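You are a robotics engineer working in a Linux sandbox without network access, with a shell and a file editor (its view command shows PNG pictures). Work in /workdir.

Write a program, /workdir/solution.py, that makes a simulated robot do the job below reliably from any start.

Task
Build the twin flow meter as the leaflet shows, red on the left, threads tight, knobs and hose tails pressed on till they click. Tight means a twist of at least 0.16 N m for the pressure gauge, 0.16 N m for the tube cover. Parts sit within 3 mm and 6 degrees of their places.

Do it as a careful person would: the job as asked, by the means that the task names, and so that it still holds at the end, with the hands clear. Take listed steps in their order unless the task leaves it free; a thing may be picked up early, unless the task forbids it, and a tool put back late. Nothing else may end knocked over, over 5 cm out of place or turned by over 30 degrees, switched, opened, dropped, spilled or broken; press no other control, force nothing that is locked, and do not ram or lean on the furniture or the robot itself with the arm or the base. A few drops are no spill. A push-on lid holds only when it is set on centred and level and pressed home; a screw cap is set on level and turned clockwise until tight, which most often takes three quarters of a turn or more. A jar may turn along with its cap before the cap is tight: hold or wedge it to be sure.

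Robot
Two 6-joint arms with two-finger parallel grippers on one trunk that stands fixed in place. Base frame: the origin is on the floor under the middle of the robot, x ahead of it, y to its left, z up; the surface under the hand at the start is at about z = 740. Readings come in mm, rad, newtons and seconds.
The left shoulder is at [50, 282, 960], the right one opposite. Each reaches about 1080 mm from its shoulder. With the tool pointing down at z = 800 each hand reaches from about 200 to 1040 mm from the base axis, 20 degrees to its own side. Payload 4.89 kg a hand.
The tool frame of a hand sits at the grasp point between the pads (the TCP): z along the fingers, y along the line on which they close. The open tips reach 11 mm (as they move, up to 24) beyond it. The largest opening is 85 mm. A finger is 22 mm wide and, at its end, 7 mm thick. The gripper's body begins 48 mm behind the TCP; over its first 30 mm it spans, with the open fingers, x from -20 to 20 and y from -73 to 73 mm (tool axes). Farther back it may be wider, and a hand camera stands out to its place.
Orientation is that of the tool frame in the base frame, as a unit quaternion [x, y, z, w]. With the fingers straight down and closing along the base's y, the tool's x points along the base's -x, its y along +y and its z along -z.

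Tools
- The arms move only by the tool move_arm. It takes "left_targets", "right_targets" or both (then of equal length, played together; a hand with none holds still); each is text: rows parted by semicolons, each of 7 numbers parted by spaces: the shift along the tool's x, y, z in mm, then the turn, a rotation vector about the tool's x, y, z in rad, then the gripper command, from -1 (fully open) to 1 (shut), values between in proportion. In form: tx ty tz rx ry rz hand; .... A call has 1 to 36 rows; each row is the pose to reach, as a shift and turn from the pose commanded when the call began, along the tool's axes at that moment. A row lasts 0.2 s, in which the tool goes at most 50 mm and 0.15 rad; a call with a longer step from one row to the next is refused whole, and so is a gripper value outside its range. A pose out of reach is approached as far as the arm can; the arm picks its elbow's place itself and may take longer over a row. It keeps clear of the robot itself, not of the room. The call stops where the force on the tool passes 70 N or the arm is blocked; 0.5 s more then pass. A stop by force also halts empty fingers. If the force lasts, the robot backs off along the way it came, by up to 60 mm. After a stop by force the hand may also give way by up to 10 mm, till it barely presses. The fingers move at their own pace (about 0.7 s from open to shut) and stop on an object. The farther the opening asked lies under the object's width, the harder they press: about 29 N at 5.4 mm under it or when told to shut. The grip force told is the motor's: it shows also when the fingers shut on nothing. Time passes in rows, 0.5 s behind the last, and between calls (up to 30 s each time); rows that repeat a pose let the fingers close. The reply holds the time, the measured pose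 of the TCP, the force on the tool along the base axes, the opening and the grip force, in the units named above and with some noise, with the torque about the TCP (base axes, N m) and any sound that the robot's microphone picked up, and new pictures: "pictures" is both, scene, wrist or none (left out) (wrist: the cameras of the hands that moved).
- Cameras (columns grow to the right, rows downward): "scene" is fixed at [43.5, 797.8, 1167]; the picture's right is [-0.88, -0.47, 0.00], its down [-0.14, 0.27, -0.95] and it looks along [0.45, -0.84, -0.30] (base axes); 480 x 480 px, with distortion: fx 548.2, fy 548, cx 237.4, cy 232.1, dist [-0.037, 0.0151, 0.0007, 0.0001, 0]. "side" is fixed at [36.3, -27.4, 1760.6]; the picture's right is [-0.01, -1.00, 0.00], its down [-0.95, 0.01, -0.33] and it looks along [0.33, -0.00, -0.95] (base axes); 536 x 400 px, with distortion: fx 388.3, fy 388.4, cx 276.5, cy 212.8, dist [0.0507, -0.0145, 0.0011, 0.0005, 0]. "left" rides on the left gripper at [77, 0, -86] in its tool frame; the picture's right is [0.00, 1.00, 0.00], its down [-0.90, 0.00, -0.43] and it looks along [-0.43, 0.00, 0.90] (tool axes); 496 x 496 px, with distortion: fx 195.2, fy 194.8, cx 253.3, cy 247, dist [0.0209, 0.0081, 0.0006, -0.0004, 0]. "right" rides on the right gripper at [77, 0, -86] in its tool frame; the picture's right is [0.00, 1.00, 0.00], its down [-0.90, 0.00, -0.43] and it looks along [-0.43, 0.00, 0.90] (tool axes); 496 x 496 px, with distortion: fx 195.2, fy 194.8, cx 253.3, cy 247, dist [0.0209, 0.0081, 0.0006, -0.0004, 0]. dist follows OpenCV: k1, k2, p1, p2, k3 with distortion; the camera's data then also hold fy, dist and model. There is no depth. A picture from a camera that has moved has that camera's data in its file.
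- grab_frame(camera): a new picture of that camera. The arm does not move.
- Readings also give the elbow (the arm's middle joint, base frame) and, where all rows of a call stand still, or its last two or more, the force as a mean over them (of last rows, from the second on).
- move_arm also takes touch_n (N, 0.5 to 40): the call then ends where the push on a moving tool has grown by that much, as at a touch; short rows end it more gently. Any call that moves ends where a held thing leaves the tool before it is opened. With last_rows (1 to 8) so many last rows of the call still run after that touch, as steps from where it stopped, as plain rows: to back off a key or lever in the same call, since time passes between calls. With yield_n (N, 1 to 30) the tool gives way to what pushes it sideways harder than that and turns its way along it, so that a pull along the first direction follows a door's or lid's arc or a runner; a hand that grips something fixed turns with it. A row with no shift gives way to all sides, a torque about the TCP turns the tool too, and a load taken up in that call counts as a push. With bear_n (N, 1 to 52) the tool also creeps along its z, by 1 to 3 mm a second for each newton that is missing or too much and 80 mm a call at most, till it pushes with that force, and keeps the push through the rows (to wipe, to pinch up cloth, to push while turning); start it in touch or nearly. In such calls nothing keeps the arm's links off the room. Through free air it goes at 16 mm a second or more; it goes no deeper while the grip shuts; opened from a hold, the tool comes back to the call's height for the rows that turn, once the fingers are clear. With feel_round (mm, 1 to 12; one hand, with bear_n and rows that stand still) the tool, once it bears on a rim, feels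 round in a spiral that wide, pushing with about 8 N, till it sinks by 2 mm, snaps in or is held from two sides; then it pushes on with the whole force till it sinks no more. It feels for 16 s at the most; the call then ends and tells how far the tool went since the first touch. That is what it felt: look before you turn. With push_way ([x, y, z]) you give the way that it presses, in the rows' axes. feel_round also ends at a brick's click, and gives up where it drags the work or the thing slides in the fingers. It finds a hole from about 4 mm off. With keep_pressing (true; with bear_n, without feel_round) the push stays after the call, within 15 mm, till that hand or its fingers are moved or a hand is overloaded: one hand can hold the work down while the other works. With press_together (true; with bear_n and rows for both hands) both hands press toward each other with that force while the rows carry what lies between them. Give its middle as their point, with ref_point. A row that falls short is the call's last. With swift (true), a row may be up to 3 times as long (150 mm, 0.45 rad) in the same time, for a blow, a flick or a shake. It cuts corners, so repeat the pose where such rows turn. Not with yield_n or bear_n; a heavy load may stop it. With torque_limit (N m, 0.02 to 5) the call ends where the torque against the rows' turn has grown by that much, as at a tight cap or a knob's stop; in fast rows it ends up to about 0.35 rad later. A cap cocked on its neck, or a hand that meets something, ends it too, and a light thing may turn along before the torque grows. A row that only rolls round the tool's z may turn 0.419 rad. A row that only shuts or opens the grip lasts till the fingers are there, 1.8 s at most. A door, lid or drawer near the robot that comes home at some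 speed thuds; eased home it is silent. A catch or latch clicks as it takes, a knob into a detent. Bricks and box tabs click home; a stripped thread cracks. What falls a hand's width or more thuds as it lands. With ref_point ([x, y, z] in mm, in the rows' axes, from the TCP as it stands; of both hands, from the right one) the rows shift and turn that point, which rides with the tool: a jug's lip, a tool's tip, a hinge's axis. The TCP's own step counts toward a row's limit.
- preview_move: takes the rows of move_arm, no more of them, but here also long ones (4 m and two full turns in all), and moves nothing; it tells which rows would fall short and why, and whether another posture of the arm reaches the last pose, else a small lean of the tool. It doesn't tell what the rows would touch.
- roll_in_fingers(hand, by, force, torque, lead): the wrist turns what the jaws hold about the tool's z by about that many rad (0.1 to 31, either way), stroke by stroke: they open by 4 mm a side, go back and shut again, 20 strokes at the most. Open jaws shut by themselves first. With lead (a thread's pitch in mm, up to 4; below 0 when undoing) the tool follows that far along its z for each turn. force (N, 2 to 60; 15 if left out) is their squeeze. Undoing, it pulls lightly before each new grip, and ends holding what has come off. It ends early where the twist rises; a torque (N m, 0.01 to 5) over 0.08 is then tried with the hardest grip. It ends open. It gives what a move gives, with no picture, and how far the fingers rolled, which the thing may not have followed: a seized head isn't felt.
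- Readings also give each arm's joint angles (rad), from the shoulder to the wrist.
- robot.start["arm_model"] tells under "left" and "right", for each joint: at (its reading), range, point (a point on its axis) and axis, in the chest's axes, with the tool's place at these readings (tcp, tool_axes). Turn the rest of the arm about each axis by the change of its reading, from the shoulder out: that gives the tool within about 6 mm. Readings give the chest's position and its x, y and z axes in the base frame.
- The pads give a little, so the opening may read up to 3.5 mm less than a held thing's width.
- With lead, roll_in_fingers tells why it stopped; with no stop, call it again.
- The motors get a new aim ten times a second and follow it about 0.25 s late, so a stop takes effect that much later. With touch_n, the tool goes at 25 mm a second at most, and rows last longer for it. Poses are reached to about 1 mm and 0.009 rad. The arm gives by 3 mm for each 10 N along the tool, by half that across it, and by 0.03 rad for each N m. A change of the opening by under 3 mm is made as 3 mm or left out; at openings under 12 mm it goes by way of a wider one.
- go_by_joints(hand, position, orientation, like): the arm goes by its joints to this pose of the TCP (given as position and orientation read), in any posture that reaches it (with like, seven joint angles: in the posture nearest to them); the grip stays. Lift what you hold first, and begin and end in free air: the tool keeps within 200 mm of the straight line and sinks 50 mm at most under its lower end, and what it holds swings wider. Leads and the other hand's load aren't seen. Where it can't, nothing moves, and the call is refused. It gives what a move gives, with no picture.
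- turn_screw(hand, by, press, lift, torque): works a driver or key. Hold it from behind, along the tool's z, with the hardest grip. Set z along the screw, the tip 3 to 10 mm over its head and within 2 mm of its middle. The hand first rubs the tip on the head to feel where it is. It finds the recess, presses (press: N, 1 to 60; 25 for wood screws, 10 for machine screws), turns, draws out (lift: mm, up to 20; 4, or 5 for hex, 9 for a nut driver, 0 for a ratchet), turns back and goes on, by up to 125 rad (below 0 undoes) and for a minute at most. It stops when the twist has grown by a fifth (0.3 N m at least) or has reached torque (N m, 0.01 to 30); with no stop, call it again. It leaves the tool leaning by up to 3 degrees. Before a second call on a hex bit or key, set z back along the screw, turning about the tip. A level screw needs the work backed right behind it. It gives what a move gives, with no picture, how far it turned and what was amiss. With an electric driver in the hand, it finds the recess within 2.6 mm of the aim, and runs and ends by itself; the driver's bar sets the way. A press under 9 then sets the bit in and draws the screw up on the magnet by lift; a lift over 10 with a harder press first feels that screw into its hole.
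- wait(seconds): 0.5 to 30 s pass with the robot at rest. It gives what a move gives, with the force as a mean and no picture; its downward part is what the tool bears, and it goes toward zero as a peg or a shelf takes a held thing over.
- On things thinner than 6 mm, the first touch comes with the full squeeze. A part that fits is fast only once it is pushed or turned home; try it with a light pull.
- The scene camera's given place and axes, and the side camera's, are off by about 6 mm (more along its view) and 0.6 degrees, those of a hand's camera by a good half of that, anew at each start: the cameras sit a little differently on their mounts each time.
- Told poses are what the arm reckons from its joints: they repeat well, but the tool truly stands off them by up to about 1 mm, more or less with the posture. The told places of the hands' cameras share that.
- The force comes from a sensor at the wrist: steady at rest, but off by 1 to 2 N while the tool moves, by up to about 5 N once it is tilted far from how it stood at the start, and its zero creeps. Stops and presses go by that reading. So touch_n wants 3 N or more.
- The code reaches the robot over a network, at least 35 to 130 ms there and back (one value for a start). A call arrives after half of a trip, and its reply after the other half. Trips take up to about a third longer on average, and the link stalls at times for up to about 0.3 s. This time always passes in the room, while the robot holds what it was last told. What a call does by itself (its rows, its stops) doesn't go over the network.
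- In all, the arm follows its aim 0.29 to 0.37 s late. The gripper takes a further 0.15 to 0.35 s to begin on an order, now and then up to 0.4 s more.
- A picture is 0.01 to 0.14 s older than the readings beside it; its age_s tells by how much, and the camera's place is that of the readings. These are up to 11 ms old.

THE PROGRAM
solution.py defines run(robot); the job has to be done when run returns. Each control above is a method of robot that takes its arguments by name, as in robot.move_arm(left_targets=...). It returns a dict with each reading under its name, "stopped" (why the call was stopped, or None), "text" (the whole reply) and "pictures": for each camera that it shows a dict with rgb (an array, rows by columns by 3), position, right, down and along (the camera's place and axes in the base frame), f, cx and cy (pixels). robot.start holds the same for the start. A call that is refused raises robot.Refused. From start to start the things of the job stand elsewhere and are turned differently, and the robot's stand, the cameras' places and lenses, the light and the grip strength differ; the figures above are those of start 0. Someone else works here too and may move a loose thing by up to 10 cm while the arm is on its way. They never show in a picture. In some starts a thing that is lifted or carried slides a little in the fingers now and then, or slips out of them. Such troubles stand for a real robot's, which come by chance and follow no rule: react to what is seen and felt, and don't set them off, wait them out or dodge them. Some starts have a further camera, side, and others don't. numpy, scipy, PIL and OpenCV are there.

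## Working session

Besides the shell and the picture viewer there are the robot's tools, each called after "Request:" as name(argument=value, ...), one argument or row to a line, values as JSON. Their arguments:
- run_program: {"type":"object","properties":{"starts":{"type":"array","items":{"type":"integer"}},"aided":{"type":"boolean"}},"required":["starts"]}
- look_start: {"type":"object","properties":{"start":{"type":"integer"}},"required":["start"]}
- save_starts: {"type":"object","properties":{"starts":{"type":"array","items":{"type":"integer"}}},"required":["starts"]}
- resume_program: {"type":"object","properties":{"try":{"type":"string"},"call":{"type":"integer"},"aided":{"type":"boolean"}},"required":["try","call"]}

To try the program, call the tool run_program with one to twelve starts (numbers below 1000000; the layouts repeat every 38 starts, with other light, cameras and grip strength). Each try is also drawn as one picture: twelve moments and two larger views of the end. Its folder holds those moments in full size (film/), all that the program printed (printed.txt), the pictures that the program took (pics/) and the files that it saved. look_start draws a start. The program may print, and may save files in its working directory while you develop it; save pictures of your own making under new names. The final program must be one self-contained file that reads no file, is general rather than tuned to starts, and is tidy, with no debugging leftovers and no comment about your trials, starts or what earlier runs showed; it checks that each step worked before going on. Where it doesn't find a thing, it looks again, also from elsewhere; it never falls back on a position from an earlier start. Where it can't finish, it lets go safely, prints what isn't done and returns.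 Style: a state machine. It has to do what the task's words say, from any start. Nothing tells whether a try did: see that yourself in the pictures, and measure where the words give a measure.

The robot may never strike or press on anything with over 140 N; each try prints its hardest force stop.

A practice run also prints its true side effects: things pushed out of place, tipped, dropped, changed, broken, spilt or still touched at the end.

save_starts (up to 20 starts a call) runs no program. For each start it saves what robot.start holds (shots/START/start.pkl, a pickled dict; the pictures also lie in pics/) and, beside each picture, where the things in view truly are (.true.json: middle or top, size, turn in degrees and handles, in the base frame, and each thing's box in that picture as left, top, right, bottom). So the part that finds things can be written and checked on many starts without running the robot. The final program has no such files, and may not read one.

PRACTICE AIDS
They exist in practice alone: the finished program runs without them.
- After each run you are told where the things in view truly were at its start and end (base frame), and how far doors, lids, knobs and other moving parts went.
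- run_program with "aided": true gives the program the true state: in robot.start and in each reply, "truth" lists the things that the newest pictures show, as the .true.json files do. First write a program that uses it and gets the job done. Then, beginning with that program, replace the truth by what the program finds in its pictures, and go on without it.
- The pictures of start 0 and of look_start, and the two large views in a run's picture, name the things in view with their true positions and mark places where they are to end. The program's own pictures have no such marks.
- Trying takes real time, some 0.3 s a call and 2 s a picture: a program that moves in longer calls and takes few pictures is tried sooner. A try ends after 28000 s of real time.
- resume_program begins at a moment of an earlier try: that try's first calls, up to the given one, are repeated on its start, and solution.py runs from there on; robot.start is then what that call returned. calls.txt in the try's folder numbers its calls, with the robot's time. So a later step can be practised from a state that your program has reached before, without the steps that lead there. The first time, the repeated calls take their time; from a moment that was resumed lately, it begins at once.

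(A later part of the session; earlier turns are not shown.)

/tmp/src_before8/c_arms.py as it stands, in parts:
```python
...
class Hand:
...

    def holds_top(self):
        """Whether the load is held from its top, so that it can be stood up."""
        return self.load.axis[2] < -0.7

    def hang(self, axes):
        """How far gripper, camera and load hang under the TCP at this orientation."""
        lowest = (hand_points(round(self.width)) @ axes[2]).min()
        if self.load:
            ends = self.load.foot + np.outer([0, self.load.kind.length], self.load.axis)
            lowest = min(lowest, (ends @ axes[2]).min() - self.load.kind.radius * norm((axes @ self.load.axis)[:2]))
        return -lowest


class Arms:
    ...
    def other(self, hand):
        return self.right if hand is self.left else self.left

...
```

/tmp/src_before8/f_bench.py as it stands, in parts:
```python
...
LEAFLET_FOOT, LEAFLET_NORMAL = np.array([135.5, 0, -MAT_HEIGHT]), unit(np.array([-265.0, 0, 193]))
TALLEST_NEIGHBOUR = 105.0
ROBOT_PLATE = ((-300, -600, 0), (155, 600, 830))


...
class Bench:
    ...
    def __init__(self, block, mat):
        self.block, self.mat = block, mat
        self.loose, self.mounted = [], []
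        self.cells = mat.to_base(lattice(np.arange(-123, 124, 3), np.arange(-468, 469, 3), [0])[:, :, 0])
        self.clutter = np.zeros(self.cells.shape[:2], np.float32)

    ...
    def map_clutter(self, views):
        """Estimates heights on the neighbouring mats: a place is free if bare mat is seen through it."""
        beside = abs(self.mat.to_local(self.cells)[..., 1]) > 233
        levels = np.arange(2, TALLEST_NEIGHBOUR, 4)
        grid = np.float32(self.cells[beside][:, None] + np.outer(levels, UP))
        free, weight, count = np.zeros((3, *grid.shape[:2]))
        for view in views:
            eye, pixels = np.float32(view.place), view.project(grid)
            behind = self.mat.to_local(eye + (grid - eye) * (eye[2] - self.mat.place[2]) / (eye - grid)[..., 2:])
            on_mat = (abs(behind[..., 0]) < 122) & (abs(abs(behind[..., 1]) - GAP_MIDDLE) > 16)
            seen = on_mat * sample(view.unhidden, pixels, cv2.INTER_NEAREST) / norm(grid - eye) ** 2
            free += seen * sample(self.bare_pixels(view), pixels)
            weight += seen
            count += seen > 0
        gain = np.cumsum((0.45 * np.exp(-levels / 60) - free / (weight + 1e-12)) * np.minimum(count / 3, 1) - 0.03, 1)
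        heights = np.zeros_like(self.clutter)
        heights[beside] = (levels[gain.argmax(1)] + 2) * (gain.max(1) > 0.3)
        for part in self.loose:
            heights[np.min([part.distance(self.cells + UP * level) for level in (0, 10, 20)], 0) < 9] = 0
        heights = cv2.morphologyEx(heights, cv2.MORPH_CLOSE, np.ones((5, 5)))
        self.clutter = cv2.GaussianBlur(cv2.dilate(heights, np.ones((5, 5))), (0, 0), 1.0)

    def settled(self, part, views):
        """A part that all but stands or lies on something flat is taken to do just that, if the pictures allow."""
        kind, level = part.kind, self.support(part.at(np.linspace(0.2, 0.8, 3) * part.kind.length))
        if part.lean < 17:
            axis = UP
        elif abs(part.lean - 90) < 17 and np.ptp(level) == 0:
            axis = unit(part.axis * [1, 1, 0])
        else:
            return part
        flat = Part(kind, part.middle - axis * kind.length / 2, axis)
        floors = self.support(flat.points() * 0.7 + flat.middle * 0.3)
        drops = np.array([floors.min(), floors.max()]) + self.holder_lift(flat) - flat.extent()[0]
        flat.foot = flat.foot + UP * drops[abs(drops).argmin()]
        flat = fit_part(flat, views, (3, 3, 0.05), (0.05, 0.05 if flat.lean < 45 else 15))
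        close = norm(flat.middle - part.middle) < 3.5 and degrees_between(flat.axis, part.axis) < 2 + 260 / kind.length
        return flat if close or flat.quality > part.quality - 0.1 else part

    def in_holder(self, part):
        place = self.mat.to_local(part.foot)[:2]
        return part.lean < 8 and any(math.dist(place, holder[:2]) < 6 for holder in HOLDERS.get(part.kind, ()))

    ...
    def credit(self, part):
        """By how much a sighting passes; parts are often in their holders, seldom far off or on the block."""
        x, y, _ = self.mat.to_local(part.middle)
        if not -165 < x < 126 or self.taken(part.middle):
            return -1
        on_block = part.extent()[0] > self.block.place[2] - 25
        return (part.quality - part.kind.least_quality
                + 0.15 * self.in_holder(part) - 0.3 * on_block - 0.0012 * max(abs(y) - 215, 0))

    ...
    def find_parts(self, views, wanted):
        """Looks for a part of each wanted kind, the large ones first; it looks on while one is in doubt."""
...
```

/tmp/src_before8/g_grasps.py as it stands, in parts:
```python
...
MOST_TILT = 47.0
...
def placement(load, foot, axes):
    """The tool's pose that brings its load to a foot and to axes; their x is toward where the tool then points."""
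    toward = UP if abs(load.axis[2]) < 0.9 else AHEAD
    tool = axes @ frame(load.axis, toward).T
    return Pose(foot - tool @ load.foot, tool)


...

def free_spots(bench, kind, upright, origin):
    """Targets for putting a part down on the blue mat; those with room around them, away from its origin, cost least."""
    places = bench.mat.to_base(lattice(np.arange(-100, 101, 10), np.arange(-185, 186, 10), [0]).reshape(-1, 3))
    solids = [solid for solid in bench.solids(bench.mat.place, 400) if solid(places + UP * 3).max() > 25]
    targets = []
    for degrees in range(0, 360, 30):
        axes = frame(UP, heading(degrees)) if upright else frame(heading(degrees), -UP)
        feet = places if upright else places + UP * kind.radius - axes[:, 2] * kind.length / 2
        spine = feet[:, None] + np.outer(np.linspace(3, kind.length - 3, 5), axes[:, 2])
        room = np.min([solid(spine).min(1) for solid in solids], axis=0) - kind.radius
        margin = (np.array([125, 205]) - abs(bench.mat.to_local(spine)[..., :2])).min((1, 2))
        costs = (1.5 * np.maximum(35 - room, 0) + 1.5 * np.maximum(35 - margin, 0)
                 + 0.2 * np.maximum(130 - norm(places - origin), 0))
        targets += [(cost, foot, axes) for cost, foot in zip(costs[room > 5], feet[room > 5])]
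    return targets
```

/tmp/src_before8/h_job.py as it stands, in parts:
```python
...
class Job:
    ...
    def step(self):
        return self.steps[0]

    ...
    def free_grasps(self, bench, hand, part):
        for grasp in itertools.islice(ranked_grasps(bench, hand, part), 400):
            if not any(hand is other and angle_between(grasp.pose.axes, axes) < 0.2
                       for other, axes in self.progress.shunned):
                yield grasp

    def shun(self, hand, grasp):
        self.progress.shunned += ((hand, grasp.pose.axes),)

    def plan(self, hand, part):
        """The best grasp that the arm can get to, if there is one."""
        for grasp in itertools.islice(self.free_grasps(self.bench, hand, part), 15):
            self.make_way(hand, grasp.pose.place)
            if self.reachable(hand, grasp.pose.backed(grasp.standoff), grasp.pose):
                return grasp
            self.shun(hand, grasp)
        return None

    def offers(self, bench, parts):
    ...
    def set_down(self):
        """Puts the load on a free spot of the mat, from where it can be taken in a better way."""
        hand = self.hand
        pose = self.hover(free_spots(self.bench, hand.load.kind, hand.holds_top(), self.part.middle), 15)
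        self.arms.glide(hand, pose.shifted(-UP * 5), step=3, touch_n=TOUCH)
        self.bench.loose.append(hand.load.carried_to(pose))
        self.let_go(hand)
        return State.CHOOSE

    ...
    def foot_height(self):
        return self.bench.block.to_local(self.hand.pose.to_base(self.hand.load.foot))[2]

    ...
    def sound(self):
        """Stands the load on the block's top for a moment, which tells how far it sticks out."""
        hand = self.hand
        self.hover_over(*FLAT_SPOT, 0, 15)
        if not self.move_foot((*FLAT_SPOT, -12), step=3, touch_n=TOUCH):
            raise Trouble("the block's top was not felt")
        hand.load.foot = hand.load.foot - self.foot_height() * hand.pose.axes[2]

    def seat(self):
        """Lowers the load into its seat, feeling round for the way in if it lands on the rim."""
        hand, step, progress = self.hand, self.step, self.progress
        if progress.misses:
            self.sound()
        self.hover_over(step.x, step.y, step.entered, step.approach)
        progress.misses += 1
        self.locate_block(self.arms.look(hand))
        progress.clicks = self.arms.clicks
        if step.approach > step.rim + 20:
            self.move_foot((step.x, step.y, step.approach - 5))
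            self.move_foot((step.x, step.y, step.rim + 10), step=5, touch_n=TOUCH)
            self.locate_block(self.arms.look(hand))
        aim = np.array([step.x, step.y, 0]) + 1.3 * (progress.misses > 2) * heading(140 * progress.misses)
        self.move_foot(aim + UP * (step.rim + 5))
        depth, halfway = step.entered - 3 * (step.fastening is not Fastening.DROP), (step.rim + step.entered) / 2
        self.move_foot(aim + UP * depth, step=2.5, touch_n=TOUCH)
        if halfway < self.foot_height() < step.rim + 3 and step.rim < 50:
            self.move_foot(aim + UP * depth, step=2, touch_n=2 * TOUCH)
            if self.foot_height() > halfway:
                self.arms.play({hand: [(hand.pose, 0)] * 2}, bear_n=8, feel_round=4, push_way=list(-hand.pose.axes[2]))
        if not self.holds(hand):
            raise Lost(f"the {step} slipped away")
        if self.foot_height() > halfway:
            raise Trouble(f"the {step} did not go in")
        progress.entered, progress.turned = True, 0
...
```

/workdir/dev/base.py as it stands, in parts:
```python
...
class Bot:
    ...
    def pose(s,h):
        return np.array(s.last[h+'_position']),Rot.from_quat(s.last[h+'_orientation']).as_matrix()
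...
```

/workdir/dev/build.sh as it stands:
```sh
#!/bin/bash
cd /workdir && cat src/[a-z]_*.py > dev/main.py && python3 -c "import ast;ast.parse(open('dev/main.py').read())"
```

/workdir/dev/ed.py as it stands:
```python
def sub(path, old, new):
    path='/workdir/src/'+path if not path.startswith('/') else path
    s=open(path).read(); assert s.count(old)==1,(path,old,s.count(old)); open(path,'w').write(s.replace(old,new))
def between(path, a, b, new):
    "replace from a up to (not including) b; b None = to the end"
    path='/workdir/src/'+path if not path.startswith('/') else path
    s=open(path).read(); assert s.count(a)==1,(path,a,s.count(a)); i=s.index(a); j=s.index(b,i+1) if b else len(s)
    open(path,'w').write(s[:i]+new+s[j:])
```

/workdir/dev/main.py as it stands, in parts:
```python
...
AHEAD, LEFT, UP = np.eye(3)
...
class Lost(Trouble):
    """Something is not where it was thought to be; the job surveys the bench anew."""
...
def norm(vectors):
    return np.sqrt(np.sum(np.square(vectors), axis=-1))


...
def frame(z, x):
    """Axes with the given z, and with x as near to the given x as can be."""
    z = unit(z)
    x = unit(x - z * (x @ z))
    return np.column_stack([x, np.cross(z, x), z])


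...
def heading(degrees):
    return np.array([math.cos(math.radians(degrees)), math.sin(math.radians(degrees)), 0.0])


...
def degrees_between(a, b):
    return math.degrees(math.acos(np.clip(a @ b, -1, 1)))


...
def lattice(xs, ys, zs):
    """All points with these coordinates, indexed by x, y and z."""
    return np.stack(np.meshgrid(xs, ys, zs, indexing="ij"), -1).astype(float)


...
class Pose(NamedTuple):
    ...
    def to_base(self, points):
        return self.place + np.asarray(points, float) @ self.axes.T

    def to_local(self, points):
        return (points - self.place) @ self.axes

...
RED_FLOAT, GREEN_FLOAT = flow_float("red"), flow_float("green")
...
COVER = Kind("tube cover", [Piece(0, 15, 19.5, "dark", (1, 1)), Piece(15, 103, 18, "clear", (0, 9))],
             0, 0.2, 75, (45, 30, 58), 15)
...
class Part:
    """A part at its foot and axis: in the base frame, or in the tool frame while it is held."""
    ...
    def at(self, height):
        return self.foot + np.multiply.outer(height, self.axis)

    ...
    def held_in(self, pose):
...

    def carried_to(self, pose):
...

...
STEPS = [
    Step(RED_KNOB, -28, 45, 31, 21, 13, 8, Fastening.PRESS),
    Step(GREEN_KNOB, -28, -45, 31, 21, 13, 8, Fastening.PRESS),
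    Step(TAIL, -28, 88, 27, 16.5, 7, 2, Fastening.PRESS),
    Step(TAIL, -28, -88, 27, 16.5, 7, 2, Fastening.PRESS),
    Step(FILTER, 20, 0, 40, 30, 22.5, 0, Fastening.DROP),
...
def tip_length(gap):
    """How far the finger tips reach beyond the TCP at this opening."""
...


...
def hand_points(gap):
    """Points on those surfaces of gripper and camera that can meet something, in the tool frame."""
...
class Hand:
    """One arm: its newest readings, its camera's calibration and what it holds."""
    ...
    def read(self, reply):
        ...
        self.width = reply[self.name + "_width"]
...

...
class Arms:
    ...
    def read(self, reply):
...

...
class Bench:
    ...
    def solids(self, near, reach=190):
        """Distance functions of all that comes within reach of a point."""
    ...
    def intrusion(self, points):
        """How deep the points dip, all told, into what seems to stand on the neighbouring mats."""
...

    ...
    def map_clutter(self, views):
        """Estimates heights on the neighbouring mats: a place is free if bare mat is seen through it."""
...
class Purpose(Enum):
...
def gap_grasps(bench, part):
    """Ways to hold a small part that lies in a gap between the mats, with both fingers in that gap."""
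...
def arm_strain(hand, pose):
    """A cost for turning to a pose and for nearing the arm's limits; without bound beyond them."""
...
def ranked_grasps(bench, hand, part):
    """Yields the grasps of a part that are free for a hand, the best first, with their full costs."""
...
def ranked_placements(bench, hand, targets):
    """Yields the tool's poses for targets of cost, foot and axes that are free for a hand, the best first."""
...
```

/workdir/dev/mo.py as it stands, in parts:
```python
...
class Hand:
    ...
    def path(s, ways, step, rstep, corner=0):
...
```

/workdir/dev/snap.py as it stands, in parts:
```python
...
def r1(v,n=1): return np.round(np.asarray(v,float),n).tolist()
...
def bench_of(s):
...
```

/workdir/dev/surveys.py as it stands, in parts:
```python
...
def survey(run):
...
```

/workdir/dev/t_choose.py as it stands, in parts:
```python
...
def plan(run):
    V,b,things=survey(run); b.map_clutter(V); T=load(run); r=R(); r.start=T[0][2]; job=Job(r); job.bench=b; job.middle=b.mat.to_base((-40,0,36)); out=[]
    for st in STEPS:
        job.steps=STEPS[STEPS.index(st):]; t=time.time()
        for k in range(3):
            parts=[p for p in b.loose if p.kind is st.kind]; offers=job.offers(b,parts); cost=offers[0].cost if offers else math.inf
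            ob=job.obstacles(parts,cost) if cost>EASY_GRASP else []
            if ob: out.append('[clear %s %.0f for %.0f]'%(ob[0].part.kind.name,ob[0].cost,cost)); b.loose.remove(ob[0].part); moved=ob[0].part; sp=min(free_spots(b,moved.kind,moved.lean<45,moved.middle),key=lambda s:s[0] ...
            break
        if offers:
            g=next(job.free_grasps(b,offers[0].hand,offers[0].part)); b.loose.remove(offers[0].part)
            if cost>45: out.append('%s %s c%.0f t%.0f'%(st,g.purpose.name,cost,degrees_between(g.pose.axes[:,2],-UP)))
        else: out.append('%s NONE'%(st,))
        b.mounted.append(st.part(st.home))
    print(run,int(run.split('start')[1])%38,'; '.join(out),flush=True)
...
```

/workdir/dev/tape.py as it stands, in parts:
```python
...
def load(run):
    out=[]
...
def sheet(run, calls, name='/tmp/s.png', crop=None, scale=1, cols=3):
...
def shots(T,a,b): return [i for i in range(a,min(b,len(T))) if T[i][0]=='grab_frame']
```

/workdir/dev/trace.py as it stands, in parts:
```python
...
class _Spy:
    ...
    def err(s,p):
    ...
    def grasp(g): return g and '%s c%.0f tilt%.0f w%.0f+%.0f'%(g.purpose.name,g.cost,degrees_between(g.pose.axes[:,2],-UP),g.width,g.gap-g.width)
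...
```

```bash
cd /workdir && export OMP_NUM_THREADS=1 OPENBLAS_NUM_THREADS=1 && cat > /tmp/t2.py <<'E'
import sys; sys.path.insert(0,'/workdir/dev')
from surveys import *
V,b,things=survey('016_start177'); b.map_clutter(V)
T=load('016_start177'); i=shots(T,267,280)[0]; h,v,s,tr=at(T,i)
b2=bench_of(s); b2.clutter=b.clutter
p=[p for p in b2.loose if p.kind is RED_FLOAT][0]; print(r1(b.mat.to_local(p.middle)),p.lean,r1(p.axis,2))
for part in (p,Part(p.kind,p.middle-9*AHEAD,AHEAD)):
  print('gap',[round(g.cost) for g in gap_grasps(b2,part)])
  b2.loose=[q for q in b2.loose if q.kind is not RED_FLOAT]+[part]
  for hand in (Hand('left',1),h):
    if hand is not h: hand.read(T[266][2] if 'left_position' in T[266][2] else T[264][2])
    print(hand.name,[(g.purpose.name,round(g.cost),round(degrees_between(g.pose.axes[:,2],-UP)),round(g.width)) for g in itertools.islice(ranked_grasps(b2,hand,part),8)])
    for g in gap_grasps(b2,part):
        pts=g.pose.to_base(hand_points(round(g.gap)))
        print('  ',r1(b.mat.to_local(g.pose.to_base((0,0,tip_length(g.gap))))),round(arm_strain(hand,g.pose),1),r1([so(pts).min() for so in b2.solids(part.middle)]),b2.intrusion(pts))
E
python3 /tmp/t2.py
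```

```text
[-111.8, -213.5, -2.4] 72.85090057220674 [-0.07, 0.95, 0.29]
gap [30, 34, 30, 34]
left [('MOVE', 97, 33, 10), ('MOVE', 100, 28, 10), ('MOVE', 100, 33, 10), ('MOVE', 101, 33, 10), ('MOVE', 102, 33, 10), ('MOVE', 102, 28, 10), ('MOVE', 103, 23, 10), ('MOVE', 104, 33, 10)]
   [-111.8, -217.5, -6.2] 0.1 [79.0, 3.8, 1.5, 1.5, 86.3, 122.2, 63.1, 92.1, 53.0, 83.4, 81.2, 78.4, 4.9, 70.2, 35.6, 82.3] 211.02495692659772
   [-111.8, -217.5, -6.3] 0.1 [79.0, 3.7, 1.5, 1.5, 86.2, 122.1, 63.1, 92.1, 53.0, 83.4, 81.2, 78.3, 2.9, 70.2, 35.6, 82.3] 206.6643055353917
   [-111.8, -217.5, -6.2] 5.6 [79.0, 3.8, 1.5, 1.5, 86.3, 122.2, 87.2, 116.1, 86.2, 129.1, 132.0, 78.4, 4.9, 121.5, 83.9, 115.3] 211.02495692659772
   [-111.8, -217.5, -6.3] 5.6 [79.0, 3.7, 1.5, 1.5, 86.2, 122.1, 87.2, 116.1, 86.2, 129.1, 132.0, 78.3, 2.9, 121.5, 83.9, 115.3] 206.6643055353917
right [('MOVE', 97, 33, 10), ('MOVE', 99, 28, 10), ('MOVE', 100, 33, 10), ('MOVE', 100, 33, 10), ('MOVE', 101, 33, 10), ('MOVE', 102, 28, 10), ('MOVE', 103, 23, 10), ('MOVE', 103, 28, 10)]
   [-111.8, -217.5, -6.2] 3.2 [79.0, 3.8, 1.5, 1.5, 86.3, 122.2, 63.1, 92.1, 53.0, 83.4, 81.2, 78.4, 4.9, 70.2, 35.6, 82.3] 211.02495692659772
   [-111.8, -217.5, -6.3] 3.2 [79.0, 3.7, 1.5, 1.5, 86.2, 122.1, 63.1, 92.1, 53.0, 83.4, 81.2, 78.3, 2.9, 70.2, 35.6, 82.3] 206.6643055353917
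   [-111.8, -217.5, -6.2] 0.0 [79.0, 3.8, 1.5, 1.5, 86.3, 122.2, 87.2, 116.1, 86.2, 129.1, 132.0, 78.4, 4.9, 121.5, 83.9, 115.3] 211.02495692659772
   [-111.8, -217.5, -6.3] 0.0 [79.0, 3.7, 1.5, 1.5, 86.2, 122.1, 87.2, 116.1, 86.2, 129.1, 132.0, 78.3, 2.9, 121.5, 83.9, 115.3] 206.6643055353917
gap [30, 34, 30, 34]
left [('MOVE', 140, 0, 18), ('MOVE', 145, 0, 18), ('MOVE', 150, 0, 18), ('MOVE', 155, 0, 18)]
   [-111.8, -217.5, -5.9] 0.1 [79.0, 4.1, 1.5, 1.5, 86.4, 122.3, 63.0, 92.1, 52.9, 83.3, 81.1, 78.5, 5.0, 70.1, 35.6, 82.3] 193.58154678341782
   [-111.8, -217.5, -6.1] 0.1 [79.0, 3.9, 1.5, 1.5, 86.3, 122.2, 63.0, 92.1, 52.9, 83.3, 81.1, 78.4, 3.0, 70.1, 35.6, 82.3] 207.4833538242107
   [-111.8, -217.5, -5.9] 5.6 [79.0, 4.1, 1.5, 1.5, 86.4, 122.3, 87.1, 116.1, 86.2, 129.1, 132.0, 78.5, 5.0, 121.4, 83.9, 115.3] 193.58154678341782
   [-111.8, -217.5, -6.1] 5.6 [79.0, 3.9, 1.5, 1.5, 86.3, 122.2, 87.1, 116.1, 86.2, 129.1, 132.0, 78.4, 3.0, 121.4, 83.9, 115.3] 207.4833538242107
right [('MOVE', 139, 0, 18), ('MOVE', 143, 0, 18), ('MOVE', 150, 0, 18), ('MOVE', 153, 0, 18)]
   [-111.8, -217.5, -5.9] 3.2 [79.0, 4.1, 1.5, 1.5, 86.4, 122.3, 63.0, 92.1, 52.9, 83.3, 81.1, 78.5, 5.0, 70.1, 35.6, 82.3] 193.58154678341782
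   [-111.8, -217.5, -6.1] 3.2 [79.0, 3.9, 1.5, 1.5, 86.3, 122.2, 63.0, 92.1, 52.9, 83.3, 81.1, 78.4, 3.0, 70.1, 35.6, 82.3] 207.4833538242107
   [-111.8, -217.5, -5.9] 0.0 [79.0, 4.1, 1.5, 1.5, 86.4, 122.3, 87.1, 116.1, 86.2, 129.1, 132.0, 78.5, 5.0, 121.4, 83.9, 115.3] 193.58154678341782
   [-111.8, -217.5, -6.1] 0.0 [79.0, 3.9, 1.5, 1.5, 86.3, 122.2, 87.1, 116.1, 86.2, 129.1, 132.0, 78.4, 3.0, 121.4, 83.9, 115.3] 207.4833538242107
```

```bash
cd /workdir && export OMP_NUM_THREADS=1 OPENBLAS_NUM_THREADS=1 && python3 dev/surveys.py 016_start177 016_start176 016_start179 016_start186 014_start89 014_start108 && python3 - <<'E'
import sys; sys.path.insert(0,'/workdir/dev')
from surveys import *
T=load('016_start177'); S=shots(T,265,280); print(S); sheet(T,S,'/tmp/a.png')
E
```

```text
[265, 270, 273, 275]
```

View /tmp/s.png

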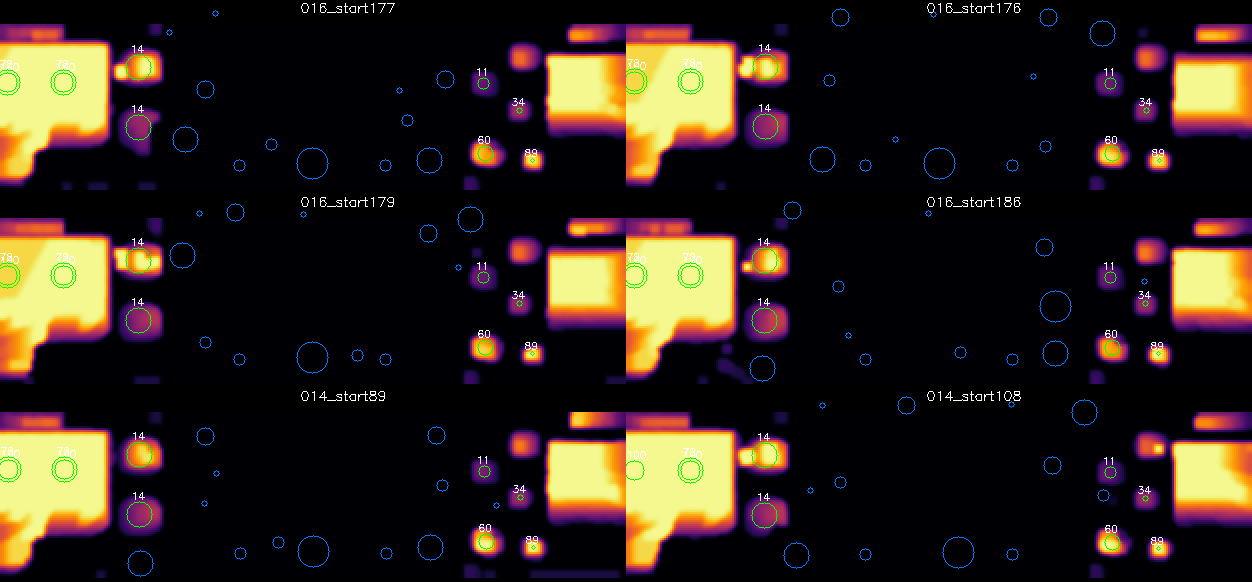

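View /tmp/a.png

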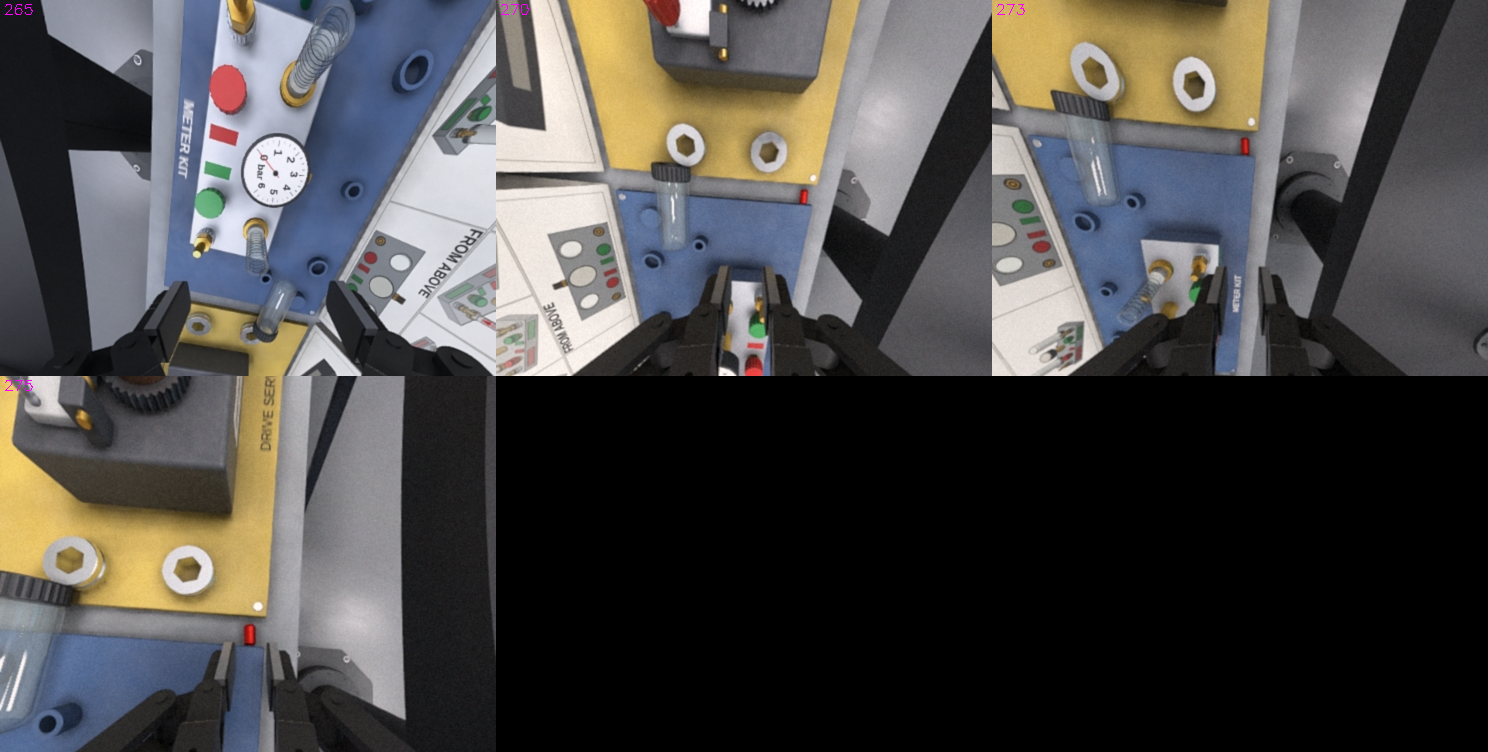

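```bash
cd /workdir && export OMP_NUM_THREADS=1 OPENBLAS_NUM_THREADS=1 && python3 - <<'E'
import sys; sys.path.insert(0,'dev')
from ed import *
sub('f_bench.py','heights[beside] = (levels[gain.argmax(1)] + 2) * (gain.max(1) > 0.3)','''tops = levels[gain.argmax(1)] + 2
        heights[beside] = tops * (gain.max(1) > 0.3) * (tops > FLAT_MARK)''')
sub('f_bench.py','TALLEST_NEIGHBOUR = 105.0\n','TALLEST_NEIGHBOUR = 105.0\nFLAT_MARK = 12.0         # height up to which the print on a mat can seem to rise\n')
sub('f_bench.py','elif abs(part.lean - 90) < 17 and','elif abs(part.lean - 90) < 28 and')
sub('f_bench.py','self.loose, self.mounted = [], []\n','self.loose, self.mounted, self.refuted = [], [], []\n')
sub('f_bench.py','''        return (part.quality - part.kind.least_quality
                + 0.15 * self.in_holder(part)''','''        doubts = sum(other.kind is part.kind and norm(other.middle - part.middle) < 15 for other in self.refuted)
        return (part.quality - part.kind.least_quality - 0.1 * doubts
                + 0.15 * self.in_holder(part)''')
sub('h_job.py','''            self.shun(hand, grasp)
            raise Lost(f"the {part.kind.name} is not where it was")''','''            self.shun(hand, grasp)
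            self.bench.refuted.append(part)
            raise Lost(f"the {part.kind.name} is not where it was")''')
between('g_grasps.py','def free_spots(',None,'''def free_spots(bench, hand, origin):
    """Targets for standing or laying the load on the blue mat, or just above it if the fingers reach lower.

    Those with room around them, away from where the load came from, cost least.
    """
    kind, targets = hand.load.kind, []
    places = bench.mat.to_base(lattice(np.arange(-100, 101, 10), np.arange(-185, 186, 10), [0]).reshape(-1, 3))
    solids = [solid for solid in bench.solids(bench.mat.place, 400) if solid(places + UP * 3).max() > 25]
    for degrees, lying in itertools.product(range(0, 360, 30), (False, True)):
        axes = frame(heading(degrees), -UP) if lying else frame(UP, heading(degrees))
        foot = lying * (UP * kind.radius - axes[:, 2] * kind.length / 2)
        pose = placement(hand.load, foot, axes)
        if degrees_between(pose.axes[:, 2], -UP) < MOST_TILT + 15:
            fall = max(-pose.to_base(hand_points(round(hand.width)))[:, 2].min(), 0)
            feet = places + foot + UP * fall
            spine = feet[:, None] + np.outer(np.linspace(3, kind.length - 3, 5), axes[:, 2])
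            room = np.min([solid(spine).min(1) for solid in solids], axis=0) - kind.radius
            margin = (np.array([125, 205]) - abs(bench.mat.to_local(spine)[..., :2])).min((1, 2))
            costs = (1.5 * np.maximum(35 - room, 0) + 1.5 * np.maximum(35 - margin, 0) + 25 * lying + 10 * fall
                     + 0.2 * np.maximum(130 - norm(places - origin), 0))
            targets += [(cost, foot, axes) for cost, foot in zip(costs[room > 5], feet[room > 5])]
    return targets


''')
sub('h_job.py','free_spots(self.bench, hand.load.kind, hand.holds_top(), self.part.middle)','free_spots(self.bench, hand, self.part.middle)')
between('c_arms.py','    def holds_top(self):','    def hang(self','')
sub('/workdir/dev/t_choose.py','sp=min(free_spots(b,moved.kind,moved.lean<45,moved.middle),key=lambda s:s[0])','h=ob[0].hand; g=next(job.free_grasps(b,h,moved)); h.load=moved.held_in(g.pose); h.width=g.width; sp=min(free_spots(b,h,moved.middle),key=lambda s:s[0]); h.load=None')
E
grep -n holds_top src/*.py; tail -c 200 src/g_grasps.py | cat -A | tail -5; bash dev/build.sh; python3 /tmp/t2.py | grep -v '^  '; grep -A12 'SEAT right tube cover #490' runs/016_start176/log.txt | cut -c1-200; grep -A12 'SEAT right tube cover #461' runs/016_start186/log.txt | cut -c1-200
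```

```text
                     + 0.2 * np.maximum(130 - norm(places - origin), 0))$
            targets += [(cost, foot, axes) for cost, foot in zip(costs[room > 5], feet[room > 5])]$
    return targets$
$
$
[-111.8, -213.5, -2.4] 72.85090057220674 [-0.07, 0.95, 0.29]
gap [30, 34, 30, 34]
left [('MOVE', 97, 33, 10), ('MOVE', 100, 28, 10), ('MOVE', 100, 33, 10), ('MOVE', 101, 33, 10), ('MOVE', 102, 33, 10), ('MOVE', 102, 28, 10), ('MOVE', 103, 33, 10), ('MOVE', 103, 23, 10)]
right [('MOVE', 97, 33, 10), ('MOVE', 99, 28, 10), ('MOVE', 100, 33, 10), ('MOVE', 100, 33, 10), ('MOVE', 101, 33, 10), ('MOVE', 102, 28, 10), ('MOVE', 102, 33, 10), ('MOVE', 103, 23, 10)]
gap [30, 34, 30, 34]
left [('MOVE', 139, 0, 18), ('MOVE', 145, 0, 18), ('MOVE', 150, 0, 18), ('MOVE', 155, 0, 18)]
right [('MOVE', 139, 0, 18), ('MOVE', 143, 0, 18), ('MOVE', 150, 0, 18), ('MOVE', 153, 0, 18)]
SEAT right tube cover #490 t619 pic130 right
    #491 621.1 l7 [451.3, 599.9, 1002.4] w49.3 F[-0.0, -0.0, 0.0] Tz-0.01 
    #493 623.7 r9 [345.4, -116.7, 980.6] w36.5 F[0.0, -0.0, -1.0] Tz0.01 
  block [321.6, -50.1, -1.3] q0.84
  load err[-0.2, 0.4, 3.8] lean 0/1
    #495 624.7 r1 [345.3, -115.4, 976.5] w36.5 F[-0.0, 0.0, -0.0] Tz0.01 
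    #496 628.4 r15 [345.6, -116.1, 906.1] w36.5 F[-0.0, -0.0, -1.0] Tz0.00 {'touch_n': 4.0}
  block [322.0, -50.1, -1.2] q0.86
  load err[-0.7, -0.3, 3.3] lean 0/1
    #498 629.4 r1 [345.7, -116.2, 901.1] w36.5 F[-0.0, 1.0, -1.0] Tz0.01 
    #499 630.5 r7 [345.9, -116.3, 900.0] w36.5 F[-0.0, 0.0, -0.0] Tz0.02 {'touch_n': 4.0} stopped in row 3 (right hand): touch
  TROUBLE the right tube cover did not go in
RECOVER right tube cover #499 t630 pic132 right
SEAT right tube cover #461 t579 pic115 left
    #462 581.3 r8 [501.6, -599.8, 1000.0] w48.1 F[0.0, 0.0, 0.0] Tz-0.05 
    #464 583.5 l7 [395.1, -65.5, 980.9] w36.4 F[0.0, -0.0, -0.0] Tz0.02 
  block [371.3, 0.3, -0.8] q0.87
  load err[0.4, 0.8, 2.4] lean 0/1
    #466 584.5 l1 [396.1, -66.0, 975.3] w36.4 F[0.0, -0.0, -0.0] Tz0.02 
    #467 588.2 l15 [395.6, -66.6, 905.1] w36.4 F[-0.0, -1.0, 0.0] Tz0.03 {'touch_n': 4.0}
  block [371.6, 0.7, -0.8] q0.90
  load err[-0.1, 0.7, 2.6] lean 0/1
    #469 589.2 l1 [395.7, -66.6, 899.9] w36.4 F[0.0, -0.0, -0.0] Tz0.03 
    #470 590.3 l7 [395.6, -65.8, 899.1] w36.4 F[0.0, -1.0, 1.0] Tz0.02 {'touch_n': 4.0} stopped in row 3 (left hand): touch
  TROUBLE the right tube cover did not go in
RECOVER right tube cover #470 t590 pic117 left
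```

```bash
cd /workdir && export OMP_NUM_THREADS=1 OPENBLAS_NUM_THREADS=1 && cat > dev/loads.py <<'E'
import re,glob,sys,collections,numpy as np
D=collections.defaultdict(list)
for f in sorted(sum((glob.glob(f'/workdir/runs/{p}_start*/log.txt') for p in sys.argv[1:]),[])):
    prev=None; cur=None; seen=None
    for l in open(f):
        if l[0].isupper(): prev,cur=cur,l.split(' #')[0]; first=True
        m=re.match(r'  seen q\S+ err(\[.*?\])',l)
        if m: seen=eval(m[1])
        m=re.match(r'  load err(\[.*?\]) lean (\d+)/(\d+)',l)
        if m and first and prev.split()[0] in('PICK','HAND_OVER'):
            first=False; D[cur.split()[-1],prev.split()[0]].append(eval(m[1])+[int(m[3])])
for k,v in sorted(D.items()):
    v=np.array(v); print(k,len(v),'xy max %.1f'%np.hypot(v[:,0],v[:,1]).max(),'tilt max',v[:,3].max(),'z',np.sort(v[:,2])[[0,1,2,len(v)//2,-3,-2,-1]] if len(v)>6 else v[:,2])
E
python3 dev/loads.py 013 014 016; python3 - <<'E'
import sys; sys.path.insert(0,'/workdir/dev')
from surveys import *
V,b,things=survey('016_start177'); b.map_clutter(V); np.set_printoptions(linewidth=200); print(b.clutter[:10,70:84].round().astype(int))
E
```

```text
('cover', 'HAND_OVER') 22 xy max 1.6 tilt max 2.0 z [-1.9 -1.6 -1.   1.1  2.7  3.7  3.8]
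('cover', 'PICK') 23 xy max 2.0 tilt max 47.0 z [-1.  -0.9 -0.8 -0.3  0.3  0.7  4. ]
('filter', 'HAND_OVER') 3 xy max 1.2 tilt max 179.0 z [-1.5  0.8  0.5]
('filter', 'PICK') 20 xy max 1.7 tilt max 135.0 z [-1.7 -0.9 -0.7 -0.2  0.3  0.5  0.8]
('float', 'HAND_OVER') 3 xy max 1.0 tilt max 179.0 z [ 0.6 -0.3 -0.6]
('float', 'PICK') 37 xy max 1.5 tilt max 2.0 z [-1.4 -1.2 -1.2 -0.4  0.3  0.4  0.5]
('gauge', 'PICK') 21 xy max 1.5 tilt max 3.0 z [-1.1 -1.1 -1.  -0.3  0.1  0.3  0.4]
('knob', 'HAND_OVER') 3 xy max 1.2 tilt max 3.0 z [ 3.  -2.7  2. ]
('knob', 'PICK') 56 xy max 2.7 tilt max 45.0 z [-3.2 -1.3 -1.2 -0.2  1.2  1.3  1.4]
('tail', 'HAND_OVER') 44 xy max 1.3 tilt max 2.0 z [-1.4 -1.  -1.   0.5  2.1  2.1  2.3]
('tail', 'PICK') 18 xy max 3.9 tilt max 47.0 z [-0.7 -0.5 -0.2  0.4  1.2  1.2  1.8]
('tube', 'PICK') 41 xy max 1.9 tilt max 1.0 z [-1.2 -1.  -0.9 -0.2  0.4  0.7  0.7]
[[ 0  0  0  0  1  6 14 19 20 19 14  6  1  0]
 [ 0  0  0  0  1  6 14 19 20 19 14  6  1  0]
 [ 0  0  0  0  1  6 14 19 20 19 14  6  1  0]
 [ 0  0  0  0  1  6 13 18 19 18 13  6  1  0]
 [ 0  0  0  0  1  4 10 13 14 13 10  4  1  0]
 [ 0  0  0  0  0  2  4  6  6  6  4  2  0  0]
 [ 0  0  0  0  0  0  1  1  1  1  1  0  0  0]
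 [ 0  0  0  0  0  0  0  0  0  0  0  0  0  0]
 [ 0  0  0  0  0  0  0  0  0  0  0  0  0  0]
 [ 0  0  0  0  0  0  0  0  0  0  0  0  0  0]]
```

```bash
cd /workdir && export OMP_NUM_THREADS=1 OPENBLAS_NUM_THREADS=1 && python3 - <<'E'
import sys; sys.path.insert(0,'dev')
from ed import *
sub('f_bench.py','''tops = levels[gain.argmax(1)] + 2
        heights[beside] = tops * (gain.max(1) > 0.3) * (tops > FLAT_MARK)''','''heights[beside] = (levels[gain.argmax(1)] + 2) * (gain.max(1) > 0.3)
        heights = np.where(heights > PRINT_HEIGHT, heights, cv2.morphologyEx(heights, cv2.MORPH_OPEN, np.ones((3, 3))))''')
sub('f_bench.py','FLAT_MARK = 12.0         # height up to which the print on a mat can seem to rise\n','PRINT_HEIGHT = 25.0      # up to which a small mark on a mat can seem to rise\n')
E
bash dev/build.sh; python3 dev/surveys.py 016_start177 016_start176 016_start179 016_start186 014_start89 014_start108 013_start46 013_start47 014_start96 014_start97
cat > /tmp/t2.py <<'E'
import sys; sys.path.insert(0,'/workdir/dev')
from surveys import *
V,b,things=survey('016_start177'); b.find_parts(V,[s.kind for s in STEPS]); b.map_clutter(V)
T=load('016_start177'); i=shots(T,267,280)[0]; h,v,s,tr=at(T,i)
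b2=bench_of(s); b2.clutter=b.clutter
part=[p for p in b.loose if p.kind is RED_FLOAT][0]; print(r1(b.mat.to_local(part.middle)),part.lean,r1(part.axis,2))
b2.loose=[q for q in b2.loose if q.kind is not RED_FLOAT]+[part]
print([(g.purpose.name,round(g.cost),round(degrees_between(g.pose.axes[:,2],-UP)),round(g.width)) for g in itertools.islice(ranked_grasps(b2,h,part),8)])
import time
for g in list(itertools.islice(ranked_grasps(b2,h,part),40))[::4]:
    h.load=g.part.held_in(g.pose); h.width=g.width; t=time.time(); S=free_spots(b2,h,part.middle); pose=next(ranked_placements(b2,h,S)); q=h.load.carried_to(pose)
    print(round(degrees_between(g.pose.axes[:,2],-UP)),r1(b.mat.to_local(q.middle)),round(q.lean),round(degrees_between(pose.axes[:,2],-UP)),'%.1fs'%(time.time()-t))
E
python3 /tmp/t2.py
```

```text
[-111.9, -213.6, -2.5] 73.51904254344655 [-0.07, 0.96, 0.28]
[('MOVE', 89, 24, 10), ('MOVE', 90, 24, 10), ('MOVE', 91, 29, 10), ('MOVE', 91, 24, 10), ('MOVE', 92, 34, 10), ('MOVE', 92, 34, 10), ('MOVE', 92, 24, 10), ('MOVE', 93, 24, 10)]
24 [-80.0, 165.0, 5.1] 90 40 0.7s
34 [-80.0, 155.0, 5.1] 90 50 0.9s
24 [-70.0, 155.0, 11.2] 0 50 2.4s
29 [-80.0, 155.0, 5.1] 90 45 0.8s
34 [-70.0, 165.0, 7.2] 90 50 1.0s
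34 [50.0, -45.0, 9.0] 0 40 1.7s
24 [-70.0, 155.0, 11.2] 0 50 2.3s
34 [-80.0, 155.0, 5.1] 90 50 0.9s
34 [-60.0, 165.0, 9.0] 0 40 1.5s
24 [50.0, -55.0, 5.1] 90 40 0.9s
```

View /tmp/s.png

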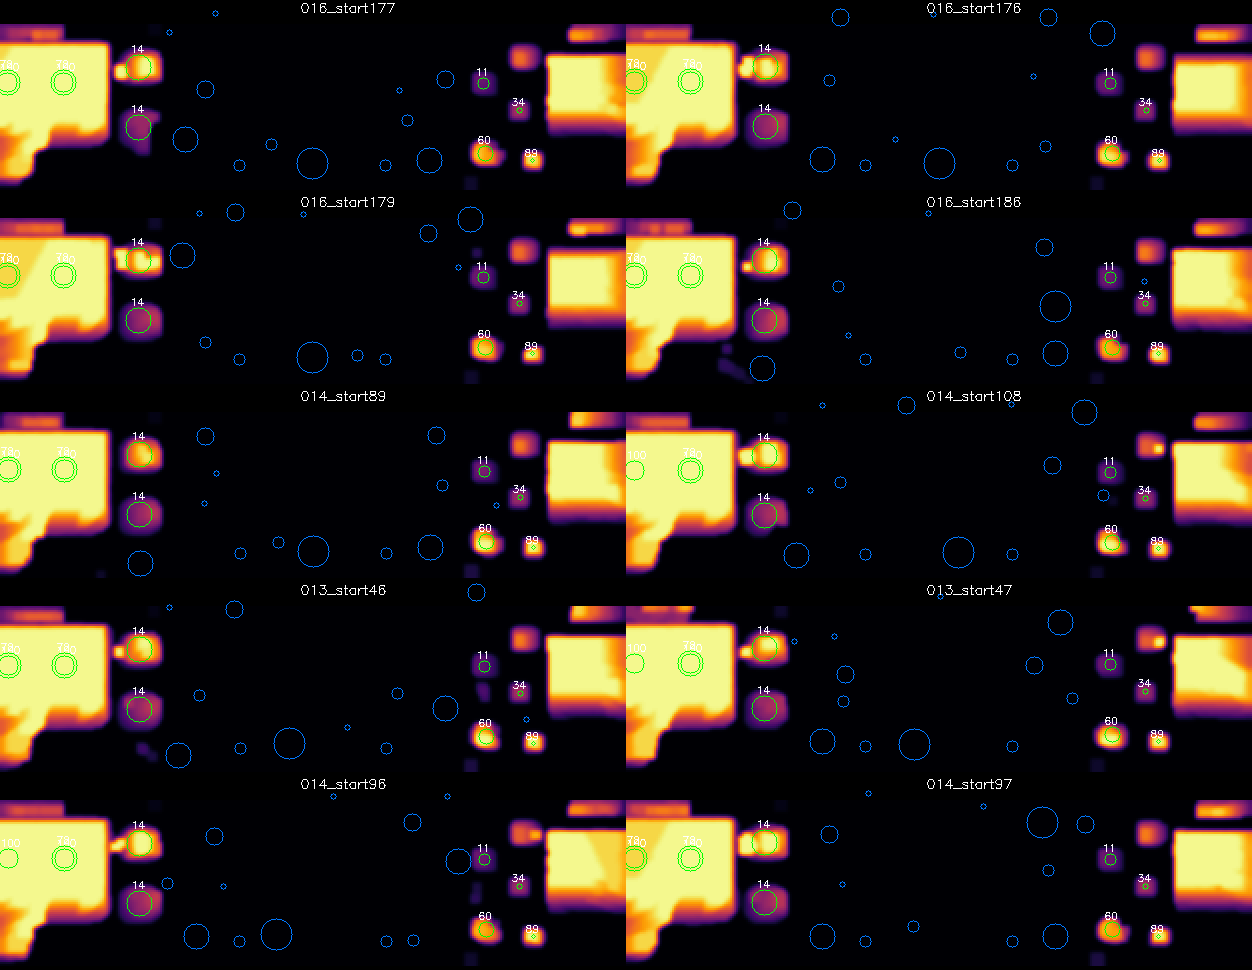

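```bash
cd /workdir && export OMP_NUM_THREADS=1 OPENBLAS_NUM_THREADS=1 && python3 - <<'E'
import sys; sys.path.insert(0,'dev')
from ed import *
sub('f_bench.py','close = norm(flat.middle - part.middle) < 3.5 and degrees_between(flat.axis, part.axis) < 2 + 260 / kind.length','close = norm(flat.middle - part.middle) < 4 and norm(flat.axis - part.axis) * kind.length < 8')
sub('h_job.py','''        if progress.misses:
            self.sound()''','''        if progress.misses or (step.kind is COVER and self.grasp.purpose is Purpose.PASS_ON):
            self.sound()''')
sub('h_job.py','if halfway < self.foot_height() < step.rim + 3 and','if halfway < self.foot_height() < step.rim + 4 and')
E
bash dev/build.sh; python3 /tmp/t2.py; grep -h -B3 -A14 'load err.*lean 0/\(4[0-9]\|13[0-9]\|179\)' runs/01[346]*/log.txt | grep -v '^    #' | cut -c1-150 | head -90
```

```text
[-112.2, -214.0, -4.9] 90.00001045825799 [-0.08, 1.0, -0.0]
[('MOVE', 108, 30, 10), ('MOVE', 108, 30, 10), ('MOVE', 111, 30, 10), ('MOVE', 111, 30, 10), ('MOVE', 111, 40, 10), ('MOVE', 112, 30, 10), ('MOVE', 112, 30, 10), ('MOVE', 114, 30, 10)]
30 [-80.0, 165.0, 5.1] 90 30 0.7s
40 [-80.0, 165.0, 5.1] 90 40 0.8s
30 [60.0, -55.0, 5.1] 90 30 0.9s
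30 [-80.0, 165.0, 5.1] 90 30 0.6s
30 [60.0, -55.0, 5.1] 90 30 0.6s
30 [60.0, -55.0, 5.1] 90 30 0.8s
40 [-80.0, 165.0, 5.1] 90 40 0.9s
30 [-80.0, 165.0, 5.1] 90 30 0.6s
40 [60.0, -55.0, 5.1] 90 40 1.0s
30 [-80.0, 165.0, 5.1] 90 30 0.7s
  block [419.2, 0.4, -0.1] q0.89
  load err[-0.4, 1.1, -1.5] lean 0/179
RELEASE filter #301 t357 pic90 left
CHECK filter #303 t359 pic90 left
  block [418.9, 0.3, -0.2] q0.81
  seated 0 err[-1.1, 0.2, -0.4] lean 0/180
CHOOSE gauge #305 t361 pic91 left
  chose left SEAT c5 tilt0 w50+10 [120.0, -36.0, -15.0]
INSPECT gauge #306 t361 pic91 left
--
  block [318.6, -1.7, -0.4] q0.89
  load err[-0.0, -0.1, -0.3] lean 0/179
RELEASE left red float #295 t346 pic70 right
CHECK left red float #297 t349 pic70 right
  block [318.2, -2.0, -0.7] q0.84
  seated 22 err[-0.3, -1.1, -0.0] lean 0/180
CHOOSE right green float #299 t350 pic71 right
  chose right SEAT c11 tilt0 w10+10 [-99.0, -88.0, -37.0]
INSPECT right green float #300 t350 pic71 right
--
  block [320.3, -48.4, -0.0] q0.88
  load err[0.4, -0.0, -0.6] lean 0/179
RELEASE right green float #482 t586 pic130 right
CHECK right green float #484 t589 pic130 right
  block [320.3, -48.2, 0.3] q0.82
  seated True err[-0.5, 0.8, -0.3] lean 0/180
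CHOOSE left tube cover #486 t591 pic131 right
  chose right PASS_ON c23 tilt0 w36+10 [20.0, 175.0, -16.0]
INSPECT left tube cover #487 t591 pic131 right
```

```bash
cd /workdir && ls . runs/009_start121 runs/00[1-5]*/ | head -120; cat shots/10/pics/000_side.true.json 2>/dev/null | python3 -c "
import json,sys
d=json.load(sys.stdin)
for t in d['things']:
    if 'float' in t['name'] or 'filter' in t['name']: print(t)
print([k for k in d])"; ls shots/10/pics
```

```text
.:
dev
pics
runs
shots
solution.py
src
start0

runs/003_start0/:
calls.txt
film
film.png
pics
printed.txt
snap_001_left.pkl
snap_002_left.pkl
snap_003_left.pkl
snap_004_left.pkl
snap_005_left.pkl
snap_006_left.pkl
snap_007_left.pkl
snap_008_left.pkl
snap_009_left.pkl
snap_010_left.pkl
snap_011_left.pkl
snap_012_left.pkl
snap_013_left.pkl
snap_014_left.pkl
solution.py

runs/004_start0/:
calls.txt
film
film.png
pics
printed.txt
shot_001_left.pkl
shot_002_left.pkl
shot_003_left.pkl
shot_004_left.pkl
shot_005_left.pkl
shot_006_left.pkl
shot_007_left.pkl
shot_008_left.pkl
shot_009_left.pkl
shot_010_left.pkl
shot_011_left.pkl
shot_012_left.pkl
shot_013_left.pkl
shot_014_left.pkl
shot_015_left.pkl
shot_016_left.pkl
shot_017_left.pkl
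shot_018_left.pkl
shot_019_left.pkl
shot_020_left.pkl
shot_021_left.pkl
shot_022_left.pkl
shot_023_left.pkl
shot_024_left.pkl
shot_025_left.pkl
shot_026_left.pkl
solution.py

runs/005_start7/:
calls.txt
film
film.png
pics
printed.txt
shot_001_left.pkl
shot_002_left.pkl
shot_003_left.pkl
shot_004_left.pkl
shot_005_left.pkl
shot_006_left.pkl
shot_007_left.pkl
shot_008_left.pkl
shot_009_left.pkl
shot_010_left.pkl
shot_011_left.pkl
shot_012_left.pkl
shot_013_left.pkl
shot_014_left.pkl
solution.py

runs/009_start121:
calls.txt
film
film.png
log.txt
pics
printed.txt
shot_001_left.pkl
shot_002_right.pkl
shot_003_left.pkl
shot_004_left.pkl
shot_005_right.pkl
shot_006_left.pkl
shot_007_left.pkl
shot_008_right.pkl
shot_009_left.pkl
shot_010_left.pkl
shot_011_right.pkl
shot_012_left.pkl
shot_013_left.pkl
shot_014_right.pkl
shot_015_left.pkl
shot_016_left.pkl
shot_017_right.pkl
shot_018_left.pkl
shot_019_left.pkl
shot_020_right.pkl
shot_021_left.pkl
solution.py
{'name': 'sintered filter', 'centre': [278.0, 6.0, 749.0], 'size': [11.0, 11.0, 18.0], 'yaw': -28.0, 'tilt': 0, 'foot_top_z': [740.0, 758.0]}
{'name': 'red float', 'centre': [510.0, -167.0, 745.0], 'size': [10.0, 10.0, 18.0], 'yaw': -2.0, 'tilt': 90, 'foot_top_z': [738.0, 752.0], 'box': [356, 179, 363, 182]}
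{'name': 'green float', 'centre': [265.0, 45.0, 745.0], 'size': [10.0, 10.0, 18.0], 'yaw': 92.0, 'tilt': 90, 'foot_top_z': [739.0, 751.0], 'box': [282, 266, 286, 274]}
['time_s', 'things']
000_left.json
000_left.png
000_left.true.json
000_right.json
000_right.png
000_right.true.json
000_scene.json
000_scene.png
000_scene.true.json
000_side.json
000_side.png
000_side.true.json
```

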